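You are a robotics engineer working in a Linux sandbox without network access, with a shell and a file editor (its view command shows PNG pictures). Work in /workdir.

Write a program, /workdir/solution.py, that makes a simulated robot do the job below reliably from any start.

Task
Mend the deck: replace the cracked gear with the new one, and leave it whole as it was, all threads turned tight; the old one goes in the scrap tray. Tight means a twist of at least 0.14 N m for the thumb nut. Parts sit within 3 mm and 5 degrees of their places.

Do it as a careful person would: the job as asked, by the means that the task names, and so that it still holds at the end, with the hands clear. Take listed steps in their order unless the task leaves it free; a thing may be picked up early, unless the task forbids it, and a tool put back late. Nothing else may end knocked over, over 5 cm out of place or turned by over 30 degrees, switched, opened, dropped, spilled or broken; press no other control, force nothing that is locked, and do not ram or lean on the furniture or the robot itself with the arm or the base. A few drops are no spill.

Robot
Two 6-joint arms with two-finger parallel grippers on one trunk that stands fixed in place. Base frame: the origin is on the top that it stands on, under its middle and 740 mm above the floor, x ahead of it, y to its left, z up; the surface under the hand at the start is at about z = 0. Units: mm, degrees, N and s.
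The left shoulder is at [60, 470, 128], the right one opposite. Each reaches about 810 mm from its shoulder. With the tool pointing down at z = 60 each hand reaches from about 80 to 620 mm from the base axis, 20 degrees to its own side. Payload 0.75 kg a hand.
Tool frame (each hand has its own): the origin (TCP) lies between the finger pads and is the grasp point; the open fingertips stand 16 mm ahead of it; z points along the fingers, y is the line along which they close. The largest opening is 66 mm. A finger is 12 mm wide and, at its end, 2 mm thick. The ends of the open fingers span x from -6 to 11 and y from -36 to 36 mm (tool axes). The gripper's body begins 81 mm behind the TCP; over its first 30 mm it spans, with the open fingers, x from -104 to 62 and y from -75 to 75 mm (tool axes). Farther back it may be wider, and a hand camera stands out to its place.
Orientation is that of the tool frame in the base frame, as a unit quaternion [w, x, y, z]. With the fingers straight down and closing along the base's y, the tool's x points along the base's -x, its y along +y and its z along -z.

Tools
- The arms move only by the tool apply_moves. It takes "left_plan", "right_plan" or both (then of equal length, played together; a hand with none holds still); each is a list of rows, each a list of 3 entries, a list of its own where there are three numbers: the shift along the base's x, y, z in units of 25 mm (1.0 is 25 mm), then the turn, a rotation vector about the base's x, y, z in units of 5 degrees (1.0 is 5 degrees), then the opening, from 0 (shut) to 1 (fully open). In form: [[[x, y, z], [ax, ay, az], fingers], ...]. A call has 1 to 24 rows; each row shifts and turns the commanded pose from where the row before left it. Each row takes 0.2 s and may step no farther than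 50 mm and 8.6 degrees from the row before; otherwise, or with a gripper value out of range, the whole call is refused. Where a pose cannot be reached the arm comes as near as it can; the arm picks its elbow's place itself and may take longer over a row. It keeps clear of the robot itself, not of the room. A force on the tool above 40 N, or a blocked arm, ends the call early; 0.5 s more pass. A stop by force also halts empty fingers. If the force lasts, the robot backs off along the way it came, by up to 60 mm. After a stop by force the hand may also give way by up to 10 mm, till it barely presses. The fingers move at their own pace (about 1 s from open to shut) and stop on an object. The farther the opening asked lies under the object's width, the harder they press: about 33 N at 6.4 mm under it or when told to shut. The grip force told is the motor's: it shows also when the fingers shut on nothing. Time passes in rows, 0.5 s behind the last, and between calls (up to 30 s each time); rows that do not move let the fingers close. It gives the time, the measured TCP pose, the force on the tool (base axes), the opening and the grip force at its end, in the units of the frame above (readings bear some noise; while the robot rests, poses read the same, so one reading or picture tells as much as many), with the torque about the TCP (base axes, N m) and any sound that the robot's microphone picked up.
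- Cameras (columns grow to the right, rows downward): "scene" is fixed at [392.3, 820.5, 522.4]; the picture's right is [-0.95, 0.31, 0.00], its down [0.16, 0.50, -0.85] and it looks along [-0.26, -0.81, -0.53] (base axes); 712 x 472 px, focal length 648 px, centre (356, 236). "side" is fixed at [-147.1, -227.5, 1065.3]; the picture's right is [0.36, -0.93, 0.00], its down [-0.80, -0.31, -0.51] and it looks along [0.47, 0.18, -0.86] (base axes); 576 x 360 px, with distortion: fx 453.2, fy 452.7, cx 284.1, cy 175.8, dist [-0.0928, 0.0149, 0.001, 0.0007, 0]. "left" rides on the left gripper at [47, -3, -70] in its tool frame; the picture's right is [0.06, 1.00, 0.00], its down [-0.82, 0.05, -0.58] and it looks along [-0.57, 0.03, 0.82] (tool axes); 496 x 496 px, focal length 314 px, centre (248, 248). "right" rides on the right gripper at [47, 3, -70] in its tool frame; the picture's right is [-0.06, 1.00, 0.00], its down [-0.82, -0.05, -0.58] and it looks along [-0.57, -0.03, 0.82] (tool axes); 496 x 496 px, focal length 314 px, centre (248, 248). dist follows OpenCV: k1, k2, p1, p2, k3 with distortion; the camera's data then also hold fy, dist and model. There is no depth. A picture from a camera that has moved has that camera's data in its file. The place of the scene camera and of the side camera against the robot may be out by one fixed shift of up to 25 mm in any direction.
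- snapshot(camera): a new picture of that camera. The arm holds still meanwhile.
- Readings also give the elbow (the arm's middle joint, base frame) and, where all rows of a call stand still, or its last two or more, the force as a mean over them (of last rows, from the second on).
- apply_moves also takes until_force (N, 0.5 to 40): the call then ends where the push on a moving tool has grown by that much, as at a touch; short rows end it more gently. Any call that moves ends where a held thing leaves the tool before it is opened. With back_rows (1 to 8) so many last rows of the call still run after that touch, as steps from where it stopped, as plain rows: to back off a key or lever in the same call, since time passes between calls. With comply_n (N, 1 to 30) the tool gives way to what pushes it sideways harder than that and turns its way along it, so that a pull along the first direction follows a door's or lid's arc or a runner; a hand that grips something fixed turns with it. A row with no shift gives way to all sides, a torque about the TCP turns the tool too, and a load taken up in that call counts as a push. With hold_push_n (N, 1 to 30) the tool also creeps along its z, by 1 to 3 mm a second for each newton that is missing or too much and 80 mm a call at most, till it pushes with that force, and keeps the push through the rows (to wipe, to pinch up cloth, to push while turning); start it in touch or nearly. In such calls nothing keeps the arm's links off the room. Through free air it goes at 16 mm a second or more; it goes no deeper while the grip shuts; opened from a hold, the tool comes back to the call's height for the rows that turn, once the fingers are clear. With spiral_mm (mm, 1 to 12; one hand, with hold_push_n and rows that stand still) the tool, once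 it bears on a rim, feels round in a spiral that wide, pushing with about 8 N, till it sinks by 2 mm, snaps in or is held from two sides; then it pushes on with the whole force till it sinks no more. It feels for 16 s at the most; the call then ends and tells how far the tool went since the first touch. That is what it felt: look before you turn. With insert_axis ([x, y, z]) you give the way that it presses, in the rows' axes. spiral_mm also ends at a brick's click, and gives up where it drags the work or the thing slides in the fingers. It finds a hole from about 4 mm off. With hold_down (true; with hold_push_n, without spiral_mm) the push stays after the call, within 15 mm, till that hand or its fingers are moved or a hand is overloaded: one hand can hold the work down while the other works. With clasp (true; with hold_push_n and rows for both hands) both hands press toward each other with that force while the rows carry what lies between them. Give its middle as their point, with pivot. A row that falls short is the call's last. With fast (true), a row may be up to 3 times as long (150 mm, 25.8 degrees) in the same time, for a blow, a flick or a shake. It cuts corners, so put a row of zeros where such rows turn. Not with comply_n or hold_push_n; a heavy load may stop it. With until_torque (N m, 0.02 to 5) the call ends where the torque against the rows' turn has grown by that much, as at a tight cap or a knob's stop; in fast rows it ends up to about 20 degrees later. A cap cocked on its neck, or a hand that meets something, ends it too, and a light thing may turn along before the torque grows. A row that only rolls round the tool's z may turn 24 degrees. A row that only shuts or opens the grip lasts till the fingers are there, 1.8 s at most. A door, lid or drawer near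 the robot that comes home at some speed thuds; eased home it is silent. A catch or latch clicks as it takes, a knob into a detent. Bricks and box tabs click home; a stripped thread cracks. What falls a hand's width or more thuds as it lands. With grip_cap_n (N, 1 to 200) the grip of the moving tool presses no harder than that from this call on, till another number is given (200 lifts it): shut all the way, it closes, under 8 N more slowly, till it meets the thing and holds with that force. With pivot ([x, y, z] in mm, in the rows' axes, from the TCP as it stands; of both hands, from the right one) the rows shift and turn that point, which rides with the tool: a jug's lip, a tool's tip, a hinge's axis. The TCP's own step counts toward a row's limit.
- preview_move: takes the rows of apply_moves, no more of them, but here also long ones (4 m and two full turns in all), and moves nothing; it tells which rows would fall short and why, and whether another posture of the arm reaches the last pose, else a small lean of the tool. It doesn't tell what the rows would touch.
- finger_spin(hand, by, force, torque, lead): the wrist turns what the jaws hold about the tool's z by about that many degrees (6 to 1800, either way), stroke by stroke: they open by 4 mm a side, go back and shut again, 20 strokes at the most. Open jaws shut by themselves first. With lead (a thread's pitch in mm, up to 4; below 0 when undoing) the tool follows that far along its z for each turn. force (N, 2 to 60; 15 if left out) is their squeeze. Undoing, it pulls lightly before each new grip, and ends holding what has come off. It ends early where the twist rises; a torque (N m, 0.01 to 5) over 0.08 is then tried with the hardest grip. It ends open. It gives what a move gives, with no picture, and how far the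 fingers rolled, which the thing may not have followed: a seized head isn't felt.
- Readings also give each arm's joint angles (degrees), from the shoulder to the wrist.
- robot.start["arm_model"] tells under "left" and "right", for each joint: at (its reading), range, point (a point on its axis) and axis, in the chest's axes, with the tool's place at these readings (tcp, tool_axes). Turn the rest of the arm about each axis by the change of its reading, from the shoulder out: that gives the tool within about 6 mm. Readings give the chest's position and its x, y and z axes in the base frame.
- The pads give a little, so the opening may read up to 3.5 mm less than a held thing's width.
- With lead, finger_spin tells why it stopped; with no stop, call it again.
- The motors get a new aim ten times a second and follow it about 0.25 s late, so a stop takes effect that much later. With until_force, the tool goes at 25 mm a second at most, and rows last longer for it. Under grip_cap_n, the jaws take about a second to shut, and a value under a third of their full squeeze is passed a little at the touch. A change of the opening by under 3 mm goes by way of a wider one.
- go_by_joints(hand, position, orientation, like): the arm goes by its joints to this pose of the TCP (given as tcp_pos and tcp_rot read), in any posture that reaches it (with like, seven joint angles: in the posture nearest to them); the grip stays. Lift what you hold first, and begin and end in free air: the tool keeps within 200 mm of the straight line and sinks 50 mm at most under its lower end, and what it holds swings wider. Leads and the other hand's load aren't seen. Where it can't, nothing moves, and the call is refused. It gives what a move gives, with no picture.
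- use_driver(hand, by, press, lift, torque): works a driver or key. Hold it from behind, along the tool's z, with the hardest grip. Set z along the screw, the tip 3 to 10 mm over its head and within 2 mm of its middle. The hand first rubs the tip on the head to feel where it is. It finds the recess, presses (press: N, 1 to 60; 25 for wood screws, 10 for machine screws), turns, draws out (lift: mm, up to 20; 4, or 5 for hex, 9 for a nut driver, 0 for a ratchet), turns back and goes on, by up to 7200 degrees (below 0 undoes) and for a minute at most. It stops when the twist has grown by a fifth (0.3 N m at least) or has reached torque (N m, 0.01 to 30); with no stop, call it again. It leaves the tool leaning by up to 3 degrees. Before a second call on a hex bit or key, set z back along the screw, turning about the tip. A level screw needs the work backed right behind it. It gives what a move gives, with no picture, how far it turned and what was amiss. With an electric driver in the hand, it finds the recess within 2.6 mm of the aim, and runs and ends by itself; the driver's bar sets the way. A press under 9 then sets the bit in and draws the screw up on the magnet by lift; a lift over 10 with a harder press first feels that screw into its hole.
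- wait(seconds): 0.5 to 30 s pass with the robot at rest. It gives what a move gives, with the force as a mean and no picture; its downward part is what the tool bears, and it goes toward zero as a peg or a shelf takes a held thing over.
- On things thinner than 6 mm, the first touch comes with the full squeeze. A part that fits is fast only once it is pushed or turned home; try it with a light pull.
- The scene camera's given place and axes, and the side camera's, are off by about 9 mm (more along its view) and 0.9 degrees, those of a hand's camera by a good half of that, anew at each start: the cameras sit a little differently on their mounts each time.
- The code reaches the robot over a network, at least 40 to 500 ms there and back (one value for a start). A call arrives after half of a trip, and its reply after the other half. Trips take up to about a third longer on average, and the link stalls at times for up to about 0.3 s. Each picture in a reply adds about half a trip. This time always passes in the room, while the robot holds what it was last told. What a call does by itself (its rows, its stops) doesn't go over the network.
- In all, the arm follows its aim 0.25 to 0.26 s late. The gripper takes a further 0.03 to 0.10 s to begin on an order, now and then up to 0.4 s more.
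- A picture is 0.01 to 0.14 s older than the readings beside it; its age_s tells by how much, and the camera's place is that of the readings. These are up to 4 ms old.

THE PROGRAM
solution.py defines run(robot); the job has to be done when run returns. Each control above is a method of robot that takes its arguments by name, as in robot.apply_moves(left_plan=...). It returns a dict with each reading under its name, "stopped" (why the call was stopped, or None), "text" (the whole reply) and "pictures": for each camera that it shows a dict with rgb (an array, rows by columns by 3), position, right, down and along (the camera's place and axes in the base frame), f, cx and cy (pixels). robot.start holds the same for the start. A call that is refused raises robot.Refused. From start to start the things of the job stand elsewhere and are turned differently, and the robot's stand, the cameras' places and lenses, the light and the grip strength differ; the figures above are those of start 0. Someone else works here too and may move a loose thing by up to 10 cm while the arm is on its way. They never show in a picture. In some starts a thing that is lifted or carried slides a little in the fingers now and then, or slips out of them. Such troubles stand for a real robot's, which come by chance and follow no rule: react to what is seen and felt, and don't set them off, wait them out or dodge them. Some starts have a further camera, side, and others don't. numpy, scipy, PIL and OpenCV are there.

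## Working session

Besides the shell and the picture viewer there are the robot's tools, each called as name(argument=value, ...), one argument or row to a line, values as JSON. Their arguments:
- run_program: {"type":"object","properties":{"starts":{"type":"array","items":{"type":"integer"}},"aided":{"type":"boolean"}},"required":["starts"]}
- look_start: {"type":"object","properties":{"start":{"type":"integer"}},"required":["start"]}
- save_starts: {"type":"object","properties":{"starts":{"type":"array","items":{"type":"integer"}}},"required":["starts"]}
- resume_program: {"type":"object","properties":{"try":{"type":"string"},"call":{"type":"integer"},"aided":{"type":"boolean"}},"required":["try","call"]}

Start 0 reads:
time: 0.0
left_tcp_pos: [380.9, 424.9, 298.3]
left_tcp_rot: [-0.007, 0.0, 1.0, 0.002]
left_wrist_force: [-0.3, -0.2, 0.2]
left_wrist_torque: [0.01, -0.03, 0.02]
left_gripper_width: 65.9
left_grasp_force: 0.1
left_joint angles: [8.0, -4.8, 0.0, 82.0, -0.1, 103.6, 8.0]
left_elbow: [94.1, 465.1, 432.0]
right_tcp_pos: [396.9, -469.5, 292.4]
right_tcp_rot: [-0.007, 0.0, 1.0, -0.001]
right_wrist_force: [-0.2, -0.3, -0.5]
right_wrist_torque: [0.02, 0.0, 0.0]
right_gripper_width: 65.9
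right_grasp_force: 0.1
right_joint angles: [0.2, -2.5, 0.0, 80.6, -0.1, 102.7, 0.1]
right_elbow: [106.0, -470.0, 429.9]
chest position: [0.1, -0.0, 128.0]
chest axes: [[1.0, 0.0, 0.0], [0.0, 1.0, 0.0], [0.0, 0.0, 1.0]]
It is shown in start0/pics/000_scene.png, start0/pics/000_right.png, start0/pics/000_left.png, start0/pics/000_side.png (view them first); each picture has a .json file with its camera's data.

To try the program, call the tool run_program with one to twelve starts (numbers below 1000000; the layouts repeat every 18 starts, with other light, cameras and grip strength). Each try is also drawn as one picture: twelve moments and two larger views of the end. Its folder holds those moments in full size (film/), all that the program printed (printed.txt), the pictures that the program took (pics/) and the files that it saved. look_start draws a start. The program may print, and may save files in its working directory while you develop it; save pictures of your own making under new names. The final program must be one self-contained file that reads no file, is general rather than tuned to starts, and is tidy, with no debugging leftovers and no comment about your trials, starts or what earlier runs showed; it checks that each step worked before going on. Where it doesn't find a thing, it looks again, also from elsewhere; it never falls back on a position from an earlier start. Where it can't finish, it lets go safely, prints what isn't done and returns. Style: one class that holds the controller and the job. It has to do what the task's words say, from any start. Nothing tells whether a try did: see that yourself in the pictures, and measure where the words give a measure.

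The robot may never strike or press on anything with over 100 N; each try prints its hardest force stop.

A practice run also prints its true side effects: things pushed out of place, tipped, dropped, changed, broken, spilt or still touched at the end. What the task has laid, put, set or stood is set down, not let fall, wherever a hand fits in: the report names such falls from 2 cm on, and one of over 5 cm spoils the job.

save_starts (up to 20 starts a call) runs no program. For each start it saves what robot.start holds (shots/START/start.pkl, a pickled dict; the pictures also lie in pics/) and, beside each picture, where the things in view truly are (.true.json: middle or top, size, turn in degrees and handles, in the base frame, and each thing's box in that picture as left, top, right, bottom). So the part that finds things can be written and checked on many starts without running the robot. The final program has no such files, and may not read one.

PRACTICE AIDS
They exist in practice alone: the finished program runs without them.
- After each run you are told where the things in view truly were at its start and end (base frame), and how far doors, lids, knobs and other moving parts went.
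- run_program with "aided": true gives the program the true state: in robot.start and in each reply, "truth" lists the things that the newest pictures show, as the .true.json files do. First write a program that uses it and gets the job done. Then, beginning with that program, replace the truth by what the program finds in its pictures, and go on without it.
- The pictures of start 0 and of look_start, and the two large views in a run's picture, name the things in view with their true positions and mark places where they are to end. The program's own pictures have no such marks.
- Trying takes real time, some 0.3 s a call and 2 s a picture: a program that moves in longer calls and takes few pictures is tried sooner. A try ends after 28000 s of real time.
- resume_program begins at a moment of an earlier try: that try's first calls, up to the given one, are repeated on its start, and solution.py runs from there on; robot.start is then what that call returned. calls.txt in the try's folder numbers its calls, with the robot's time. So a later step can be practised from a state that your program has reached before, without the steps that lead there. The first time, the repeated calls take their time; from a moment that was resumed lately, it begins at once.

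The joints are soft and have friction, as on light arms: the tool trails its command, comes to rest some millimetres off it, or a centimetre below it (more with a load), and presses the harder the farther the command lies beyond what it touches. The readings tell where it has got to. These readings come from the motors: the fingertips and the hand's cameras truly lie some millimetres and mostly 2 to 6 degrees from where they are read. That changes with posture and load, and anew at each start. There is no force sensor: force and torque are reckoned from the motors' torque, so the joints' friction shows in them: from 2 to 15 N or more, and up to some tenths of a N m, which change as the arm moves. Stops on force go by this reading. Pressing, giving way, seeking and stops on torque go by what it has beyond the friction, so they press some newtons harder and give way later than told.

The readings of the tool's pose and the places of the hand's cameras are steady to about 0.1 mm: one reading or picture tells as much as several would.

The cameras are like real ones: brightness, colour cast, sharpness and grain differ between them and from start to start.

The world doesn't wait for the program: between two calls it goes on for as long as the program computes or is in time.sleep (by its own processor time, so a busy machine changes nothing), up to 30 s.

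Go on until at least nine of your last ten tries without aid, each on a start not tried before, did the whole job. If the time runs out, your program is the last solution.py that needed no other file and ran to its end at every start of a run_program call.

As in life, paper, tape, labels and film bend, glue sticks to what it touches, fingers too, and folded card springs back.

```bash
cd /workdir; ls -laR . | head -50; for f in start0/pics/*.json; do echo $f; cat $f; echo; done; nproc; free -g; python3 -V
```

```text
.:
total 16
drwxr-xr-x  4 agent agent 4096 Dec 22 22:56 .
drwxr-xr-x 22 root  root  4096 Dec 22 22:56 ..
drwxr-xr-x  2 agent agent 4096 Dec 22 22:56 pics
drwxr-xr-x  3 agent agent 4096 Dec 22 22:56 start0

./pics:
total 8
drwxr-xr-x 2 agent agent 4096 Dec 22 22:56 .
drwxr-xr-x 4 agent agent 4096 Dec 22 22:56 ..

./start0:
total 12
drwxr-xr-x 3 agent agent 4096 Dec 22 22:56 .
drwxr-xr-x 4 agent agent 4096 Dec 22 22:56 ..
drwxr-xr-x 2 agent agent 4096 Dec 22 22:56 pics

./start0/pics:
total 1540
drwxr-xr-x 2 agent agent   4096 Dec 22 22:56 .
drwxr-xr-x 3 agent agent   4096 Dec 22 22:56 ..
-rw-r--r-- 1 agent agent    193 Jan  1  1970 000_left.json
-rw-r--r-- 1 agent agent 351974 Jan  1  1970 000_left.png
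-rw-r--r-- 1 agent agent    197 Jan  1  1970 000_right.json
-rw-r--r-- 1 agent agent 294951 Jan  1  1970 000_right.png
-rw-r--r-- 1 agent agent    194 Jan  1  1970 000_scene.json
-rw-r--r-- 1 agent agent 521059 Jan  1  1970 000_scene.png
-rw-r--r-- 1 agent agent    275 Jan  1  1970 000_side.json
-rw-r--r-- 1 agent agent 376343 Jan  1  1970 000_side.png
start0/pics/000_left.json
{"position": [334.5, 421.6, 368.7], "right": [-0.0602, 0.9982, 0.006], "down": [0.8248, 0.0463, 0.5634], "along": [0.5622, 0.0389, -0.8261], "f": 313.8, "cx": 248.0, "cy": 248.0, "age_s": 0.03}
start0/pics/000_right.json
{"position": [351.4, -466.9, 363.1], "right": [0.0588, 0.9983, -0.0015], "down": [0.825, -0.0477, 0.5633], "along": [0.5622, -0.0344, -0.8263], "f": 313.8, "cx": 248.0, "cy": 248.0, "age_s": 0.021}
start0/pics/000_scene.json
{"position": [392.3, 820.5, 522.4], "right": [-0.9511, 0.309, 0.0], "down": [0.1634, 0.5029, -0.8487], "along": [-0.2623, -0.8072, -0.5288], "f": 648.4, "cx": 356.0, "cy": 236.0, "age_s": 0.029}
start0/pics/000_side.json
{"position": [-147.1, -227.5, 1065.3], "right": [0.3648, -0.9311, 0.0], "down": [-0.8034, -0.3147, -0.5055], "along": [0.4707, 0.1844, -0.8628], "f": 453.2, "cx": 284.1, "cy": 175.8, "fy": 452.7, "dist": [-0.0928, 0.0149, 0.001, 0.0007, 0], "model": "radial", "age_s": 0.027}
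2
               total        used        free      shared  buff/cache   available
Mem:               3           0           3           0           0           3
Swap:              0           0           0
Python 3.13.15
```

View /workdir/start0/pics/000_scene.png

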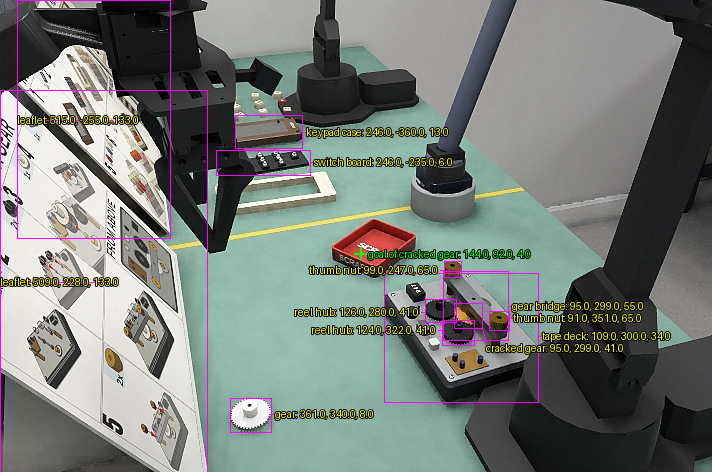

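View /workdir/start0/pics/000_right.png

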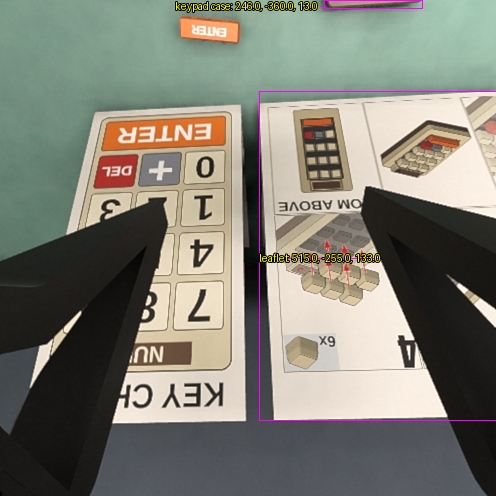

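View /workdir/start0/pics/000_left.png

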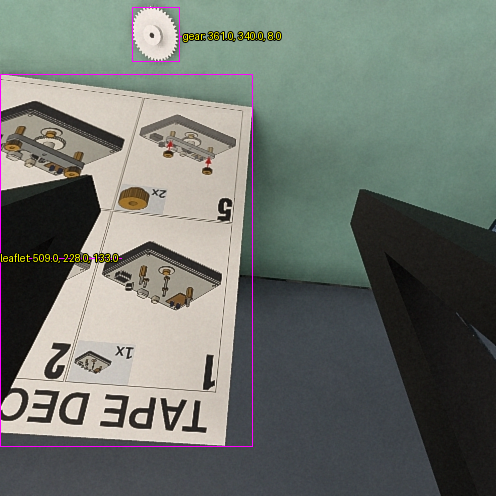

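View /workdir/start0/pics/000_side.png

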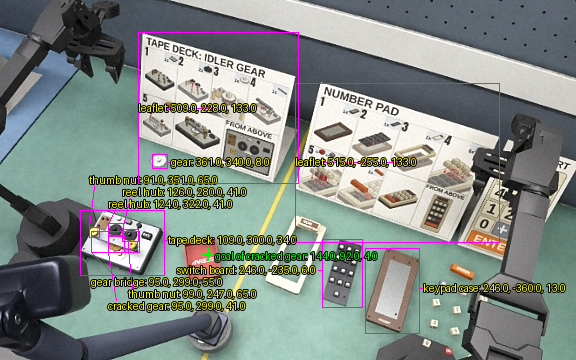

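save_starts(
  starts=[0,1,2,3,4,5,6,7,8,9,10,11,12,13,14,15,16,17],
)

```text
shots/0: start.pkl, pics/000_scene.true.json, pics/000_right.true.json, pics/000_left.true.json, pics/000_side.true.json
shots/1: start.pkl, pics/000_scene.true.json, pics/000_right.true.json, pics/000_left.true.json, pics/000_side.true.json
shots/2: start.pkl, pics/000_scene.true.json, pics/000_right.true.json, pics/000_left.true.json, pics/000_side.true.json
shots/3: start.pkl, pics/000_scene.true.json, pics/000_right.true.json, pics/000_left.true.json, pics/000_side.true.json
shots/4: start.pkl, pics/000_scene.true.json, pics/000_right.true.json, pics/000_left.true.json, pics/000_side.true.json
shots/5: start.pkl, pics/000_scene.true.json, pics/000_right.true.json, pics/000_left.true.json, pics/000_side.true.json
shots/6: start.pkl, pics/000_scene.true.json, pics/000_right.true.json, pics/000_left.true.json, pics/000_side.true.json
shots/7: start.pkl, pics/000_scene.true.json, pics/000_right.true.json, pics/000_left.true.json, pics/000_side.true.json
shots/8: start.pkl, pics/000_scene.true.json, pics/000_right.true.json, pics/000_left.true.json, pics/000_side.true.json
shots/9: start.pkl, pics/000_scene.true.json, pics/000_right.true.json, pics/000_left.true.json, pics/000_side.true.json
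shots/10: start.pkl, pics/000_scene.true.json, pics/000_right.true.json, pics/000_left.true.json, pics/000_side.true.json
shots/11: start.pkl, pics/000_scene.true.json, pics/000_right.true.json, pics/000_left.true.json, pics/000_side.true.json
shots/12: start.pkl, pics/000_scene.true.json, pics/000_right.true.json, pics/000_left.true.json, pics/000_side.true.json
shots/13: start.pkl, pics/000_scene.true.json, pics/000_right.true.json, pics/000_left.true.json, pics/000_side.true.json
shots/14: start.pkl, pics/000_scene.true.json, pics/000_right.true.json, pics/000_left.true.json, pics/000_side.true.json
shots/15: start.pkl, pics/000_scene.true.json, pics/000_right.true.json, pics/000_left.true.json, pics/000_side.true.json
shots/16: start.pkl, pics/000_scene.true.json, pics/000_right.true.json, pics/000_left.true.json, pics/000_side.true.json
shots/17: start.pkl, pics/000_scene.true.json, pics/000_right.true.json, pics/000_left.true.json, pics/000_side.true.json
```

look_start(
  start=1,
)

```text
time: 0.0
left_tcp_pos: [300.6, 292.0, 320.4]
left_tcp_rot: [-0.004, -0.001, 1.0, 0.003]
left_wrist_force: [-1.0, 0.4, -0.6]
left_wrist_torque: [0.02, 0.02, -0.01]
left_gripper_width: 66.1
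left_grasp_force: 0.0
left_joint angles: [36.5, -8.5, 0.0, 81.7, -0.1, 107.5, 36.6]
left_elbow: [72.0, 461.0, 434.0]
right_tcp_pos: [288.7, -4.7, 217.5]
right_tcp_rot: [-0.004, -0.003, 1.0, -0.009]
right_wrist_force: [0.1, 0.4, 0.0]
right_wrist_torque: [0.01, -0.01, 0.0]
right_gripper_width: 66.1
right_grasp_force: 0.2
right_joint angles: [63.8, 40.0, 0.0, 30.9, 0.1, 110.2, 63.5]
right_elbow: [165.0, -255.9, 319.2]
chest position: [-0.1, -0.0, 127.9]
chest axes: [[1.0, 0.0004, 0.0], [-0.0004, 1.0, 0.0], [0.0, 0.0, 1.0]]
pictures: runs/002_start1/pics/000_scene.png, runs/002_start1/pics/000_right.png, runs/002_start1/pics/000_left.png, runs/002_start1/pics/000_side.png
```

```bash
cd /workdir; ls shots/0 shots/0/pics; cat shots/0/pics/000_scene.true.json; echo; python3 -c "
import pickle,pprint
d=pickle.load(open('shots/0/start.pkl','rb'))
for k,v in d.items():
    if k=='pictures':
        for c,p in v.items(): print(c,{a:(b.shape if hasattr(b,'shape') else b) for a,b in p.items()})
    else: print(k,':',v)
"; pip list 2>/dev/null
```

```text
shots/0:
pics
start.pkl

shots/0/pics:
000_left.json
000_left.png
000_left.true.json
000_right.json
000_right.png
000_right.true.json
000_scene.json
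000_scene.png
000_scene.true.json
000_side.json
000_side.png
000_side.true.json
{"time_s": 0.0, "things": [{"name": "tape deck", "centre": [109.0, 300.0, 34.0], "size": [170.0, 124.0, 67.0], "yaw": -86.0, "tilt": 0, "foot_top_z": [0.0, 67.0], "box": [384, 273, 538, 402]}, {"name": "reel hub", "centre": [124.0, 322.0, 41.0], "size": [33.0, 33.0, 16.0], "yaw": -86.0, "tilt": 0, "foot_top_z": [33.0, 49.0], "box": [442, 320, 474, 345]}, {"name": "reel hub", "centre": [126.0, 280.0, 41.0], "size": [33.0, 33.0, 16.0], "yaw": -86.0, "tilt": 0, "foot_top_z": [33.0, 49.0], "box": [425, 299, 456, 322]}, {"name": "gear", "centre": [361.0, 340.0, 8.0], "size": [39.0, 39.0, 16.0], "yaw": 158.0, "tilt": 0, "foot_top_z": [0.0, 16.0], "box": [230, 398, 271, 432]}, {"name": "gear bridge", "centre": [95.0, 299.0, 55.0], "size": [122.0, 18.0, 9.0], "yaw": -86.0, "tilt": 0, "foot_top_z": [50.0, 59.0], "box": [443, 271, 508, 340]}, {"name": "thumb nut", "centre": [91.0, 351.0, 65.0], "size": [20.0, 20.0, 12.0], "yaw": -86.0, "tilt": 0, "foot_top_z": [59.0, 71.0], "box": [489, 311, 509, 330]}, {"name": "thumb nut", "centre": [99.0, 247.0, 65.0], "size": [20.0, 20.0, 12.0], "yaw": -86.0, "tilt": 0, "foot_top_z": [59.0, 71.0], "box": [444, 261, 461, 277]}, {"name": "cracked gear", "centre": [95.0, 299.0, 41.0], "size": [39.0, 39.0, 16.0], "yaw": -86.0, "tilt": 0, "foot_top_z": [33.0, 49.0], "box": [454, 303, 482, 328]}, {"name": "scrap tray", "top": [144.0, 92.0, 4.0], "size": [70.0, 90.0], "yaw": 124.0}, {"name": "leaflet", "centre": [509.0, 228.0, 133.0], "size": [420.0, 193.0, 265.0], "yaw": -90.0, "tilt": 0, "foot_top_z": [0.0, 265.0], "box": [0, 90, 207, 472]}, {"name": "leaflet", "centre": [515.0, -255.0, 133.0], "size": [420.0, 193.0, 265.0], "yaw": -90.0, "tilt": 0, "foot_top_z": [0.0,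 265.0], "box": [17, 0, 170, 238]}, {"name": "keypad case", "centre": [246.0, -360.0, 13.0], "size": [86.0, 188.0, 26.0], "yaw": -90.0, "tilt": 0, "foot_top_z": [0.0, 26.0], "box": [235, 115, 302, 148]}, {"name": "switch board", "centre": [246.0, -235.0, 6.0], "size": [59.0, 160.0, 11.0], "yaw": -87.0, "tilt": 0, "foot_top_z": [0.0, 11.0], "box": [216, 150, 310, 175]}]}
stopped : None
text : time: 0.0
left_tcp_pos: [380.9, 424.9, 298.3]
left_tcp_rot: [-0.007, 0.0, 1.0, 0.002]
left_wrist_force: [-0.3, -0.2, 0.2]
left_wrist_torque: [0.01, -0.03, 0.02]
left_gripper_width: 65.9
left_grasp_force: 0.1
left_joint angles: [8.0, -4.8, 0.0, 82.0, -0.1, 103.6, 8.0]
left_elbow: [94.1, 465.1, 432.0]
right_tcp_pos: [396.9, -469.5, 292.4]
right_tcp_rot: [-0.007, 0.0, 1.0, -0.001]
right_wrist_force: [-0.2, -0.3, -0.5]
right_wrist_torque: [0.02, 0.0, 0.0]
right_gripper_width: 65.9
right_grasp_force: 0.1
right_joint angles: [0.2, -2.5, 0.0, 80.6, -0.1, 102.7, 0.1]
right_elbow: [106.0, -470.0, 429.9]
chest position: [0.1, -0.0, 128.0]
chest axes: [[1.0, 0.0, 0.0], [0.0, 1.0, 0.0], [0.0, 0.0, 1.0]]
time : 0.0
left_tcp_pos : [380.9, 424.9, 298.3]
left_tcp_rot : [-0.007, 0.0, 1.0, 0.002]
left_wrist_force : [-0.3, -0.2, 0.2]
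left_wrist_torque : [0.01, -0.03, 0.02]
left_gripper_width : 65.9
left_grasp_force : 0.1
left_joint angles : [8.0, -4.8, 0.0, 82.0, -0.1, 103.6, 8.0]
left_elbow : [94.1, 465.1, 432.0]
right_tcp_pos : [396.9, -469.5, 292.4]
right_tcp_rot : [-0.007, 0.0, 1.0, -0.001]
right_wrist_force : [-0.2, -0.3, -0.5]
right_wrist_torque : [0.02, 0.0, 0.0]
right_gripper_width : 65.9
right_grasp_force : 0.1
right_joint angles : [0.2, -2.5, 0.0, 80.6, -0.1, 102.7, 0.1]
right_elbow : [106.0, -470.0, 429.9]
chest position : [0.1, -0.0, 128.0]
chest axes : [[1.0, 0.0, 0.0], [0.0, 1.0, 0.0], [0.0, 0.0, 1.0]]
scene {'position': (3,), 'right': (3,), 'down': (3,), 'along': (3,), 'f': 648.4, 'cx': 356.0, 'cy': 236.0, 'age_s': 0.029, 'rgb': (472, 712, 3)}
right {'position': (3,), 'right': (3,), 'down': (3,), 'along': (3,), 'f': 313.8, 'cx': 248.0, 'cy': 248.0, 'age_s': 0.021, 'rgb': (496, 496, 3)}
left {'position': (3,), 'right': (3,), 'down': (3,), 'along': (3,), 'f': 313.8, 'cx': 248.0, 'cy': 248.0, 'age_s': 0.03, 'rgb': (496, 496, 3)}
side {'position': (3,), 'right': (3,), 'down': (3,), 'along': (3,), 'f': 453.2, 'cx': 284.1, 'cy': 175.8, 'fy': 452.7, 'dist': (5,), 'model': 'radial', 'age_s': 0.027, 'rgb': (360, 576, 3)}
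arm_model : {'left': {'at': [8.04, -4.76, 0.0, 82.04, -0.11, 103.58, 7.97], 'range': [[-175.0, 175.0], [-104.0, 70.0], [0.0, 0.0], [2.0, 178.0], [-175.0, 175.0], [-105.0, 126.0], [-175.0, 175.0]], 'point': [[60.0, 470.0, -48.0], [60.0, 470.0, 0.0], [60.0, 470.0, 0.0], [94.1, 465.2, 303.9], [287.3, 437.9, 348.0], [383.8, 424.2, 370.0], [382.3, 424.7, 265.3]], 'axis': [[0.0, 0.0, -1.0], [0.1399, 0.9902, 0.0], [0.0, 0.0, 0.0], [0.1399, 0.9902, 0.0], [-0.9658, 0.1365, -0.2203], [0.1395, 0.9902, 0.0019], [0.0145, -0.0039, 0.9999]], 'slides': [False, False, False, False, False, False, False], 'tcp': [381.0, 425.0, 170.3], 'tool_axes': [[-0.9999, 0.0001, 0.0137], [0.0001, 1.0, 0.0039], [-0.0137, 0.0039, -0.9999]]}, 'right': {'at': [0.16, -2.51, 0.0, 80.6, -0.12, 102.75, 0.08], 'range': [[-175.0, 175.0], [-104.0, 70.0], [0.0, 0.0], [2.0, 178.0], [-175.0, 175.0], [-105.0, 126.0], [-175.0, 175.0]], 'point': [[60.0, -470.0, -48.0], [60.0, -470.0, 0.0], [60.0, -470.0, 0.0], [106.4, -469.9, 302.4], [302.1, -469.3, 343.6], [399.9, -469.0, 364.3], [398.4, -469.3, 259.5]], 'axis': [[0.0, 0.0, 1.0], [-0.0028, 1.0, 0.0], [0.0, 0.0, 0.0], [-0.0028, 1.0, 0.0], [0.9785, 0.0028, 0.2064], [-0.0024, 1.0, -0.002], [-0.0146, -0.0021, -0.9999]], 'slides': [False, False, False, False, False, False, False], 'tcp': [397.1, -469.5, 164.5], 'tool_axes': [[-0.9999, -0.0001, 0.0138], [-0.0002, 1.0, -0.0021], [-0.0138, -0.0021, -0.9999]]}}
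```

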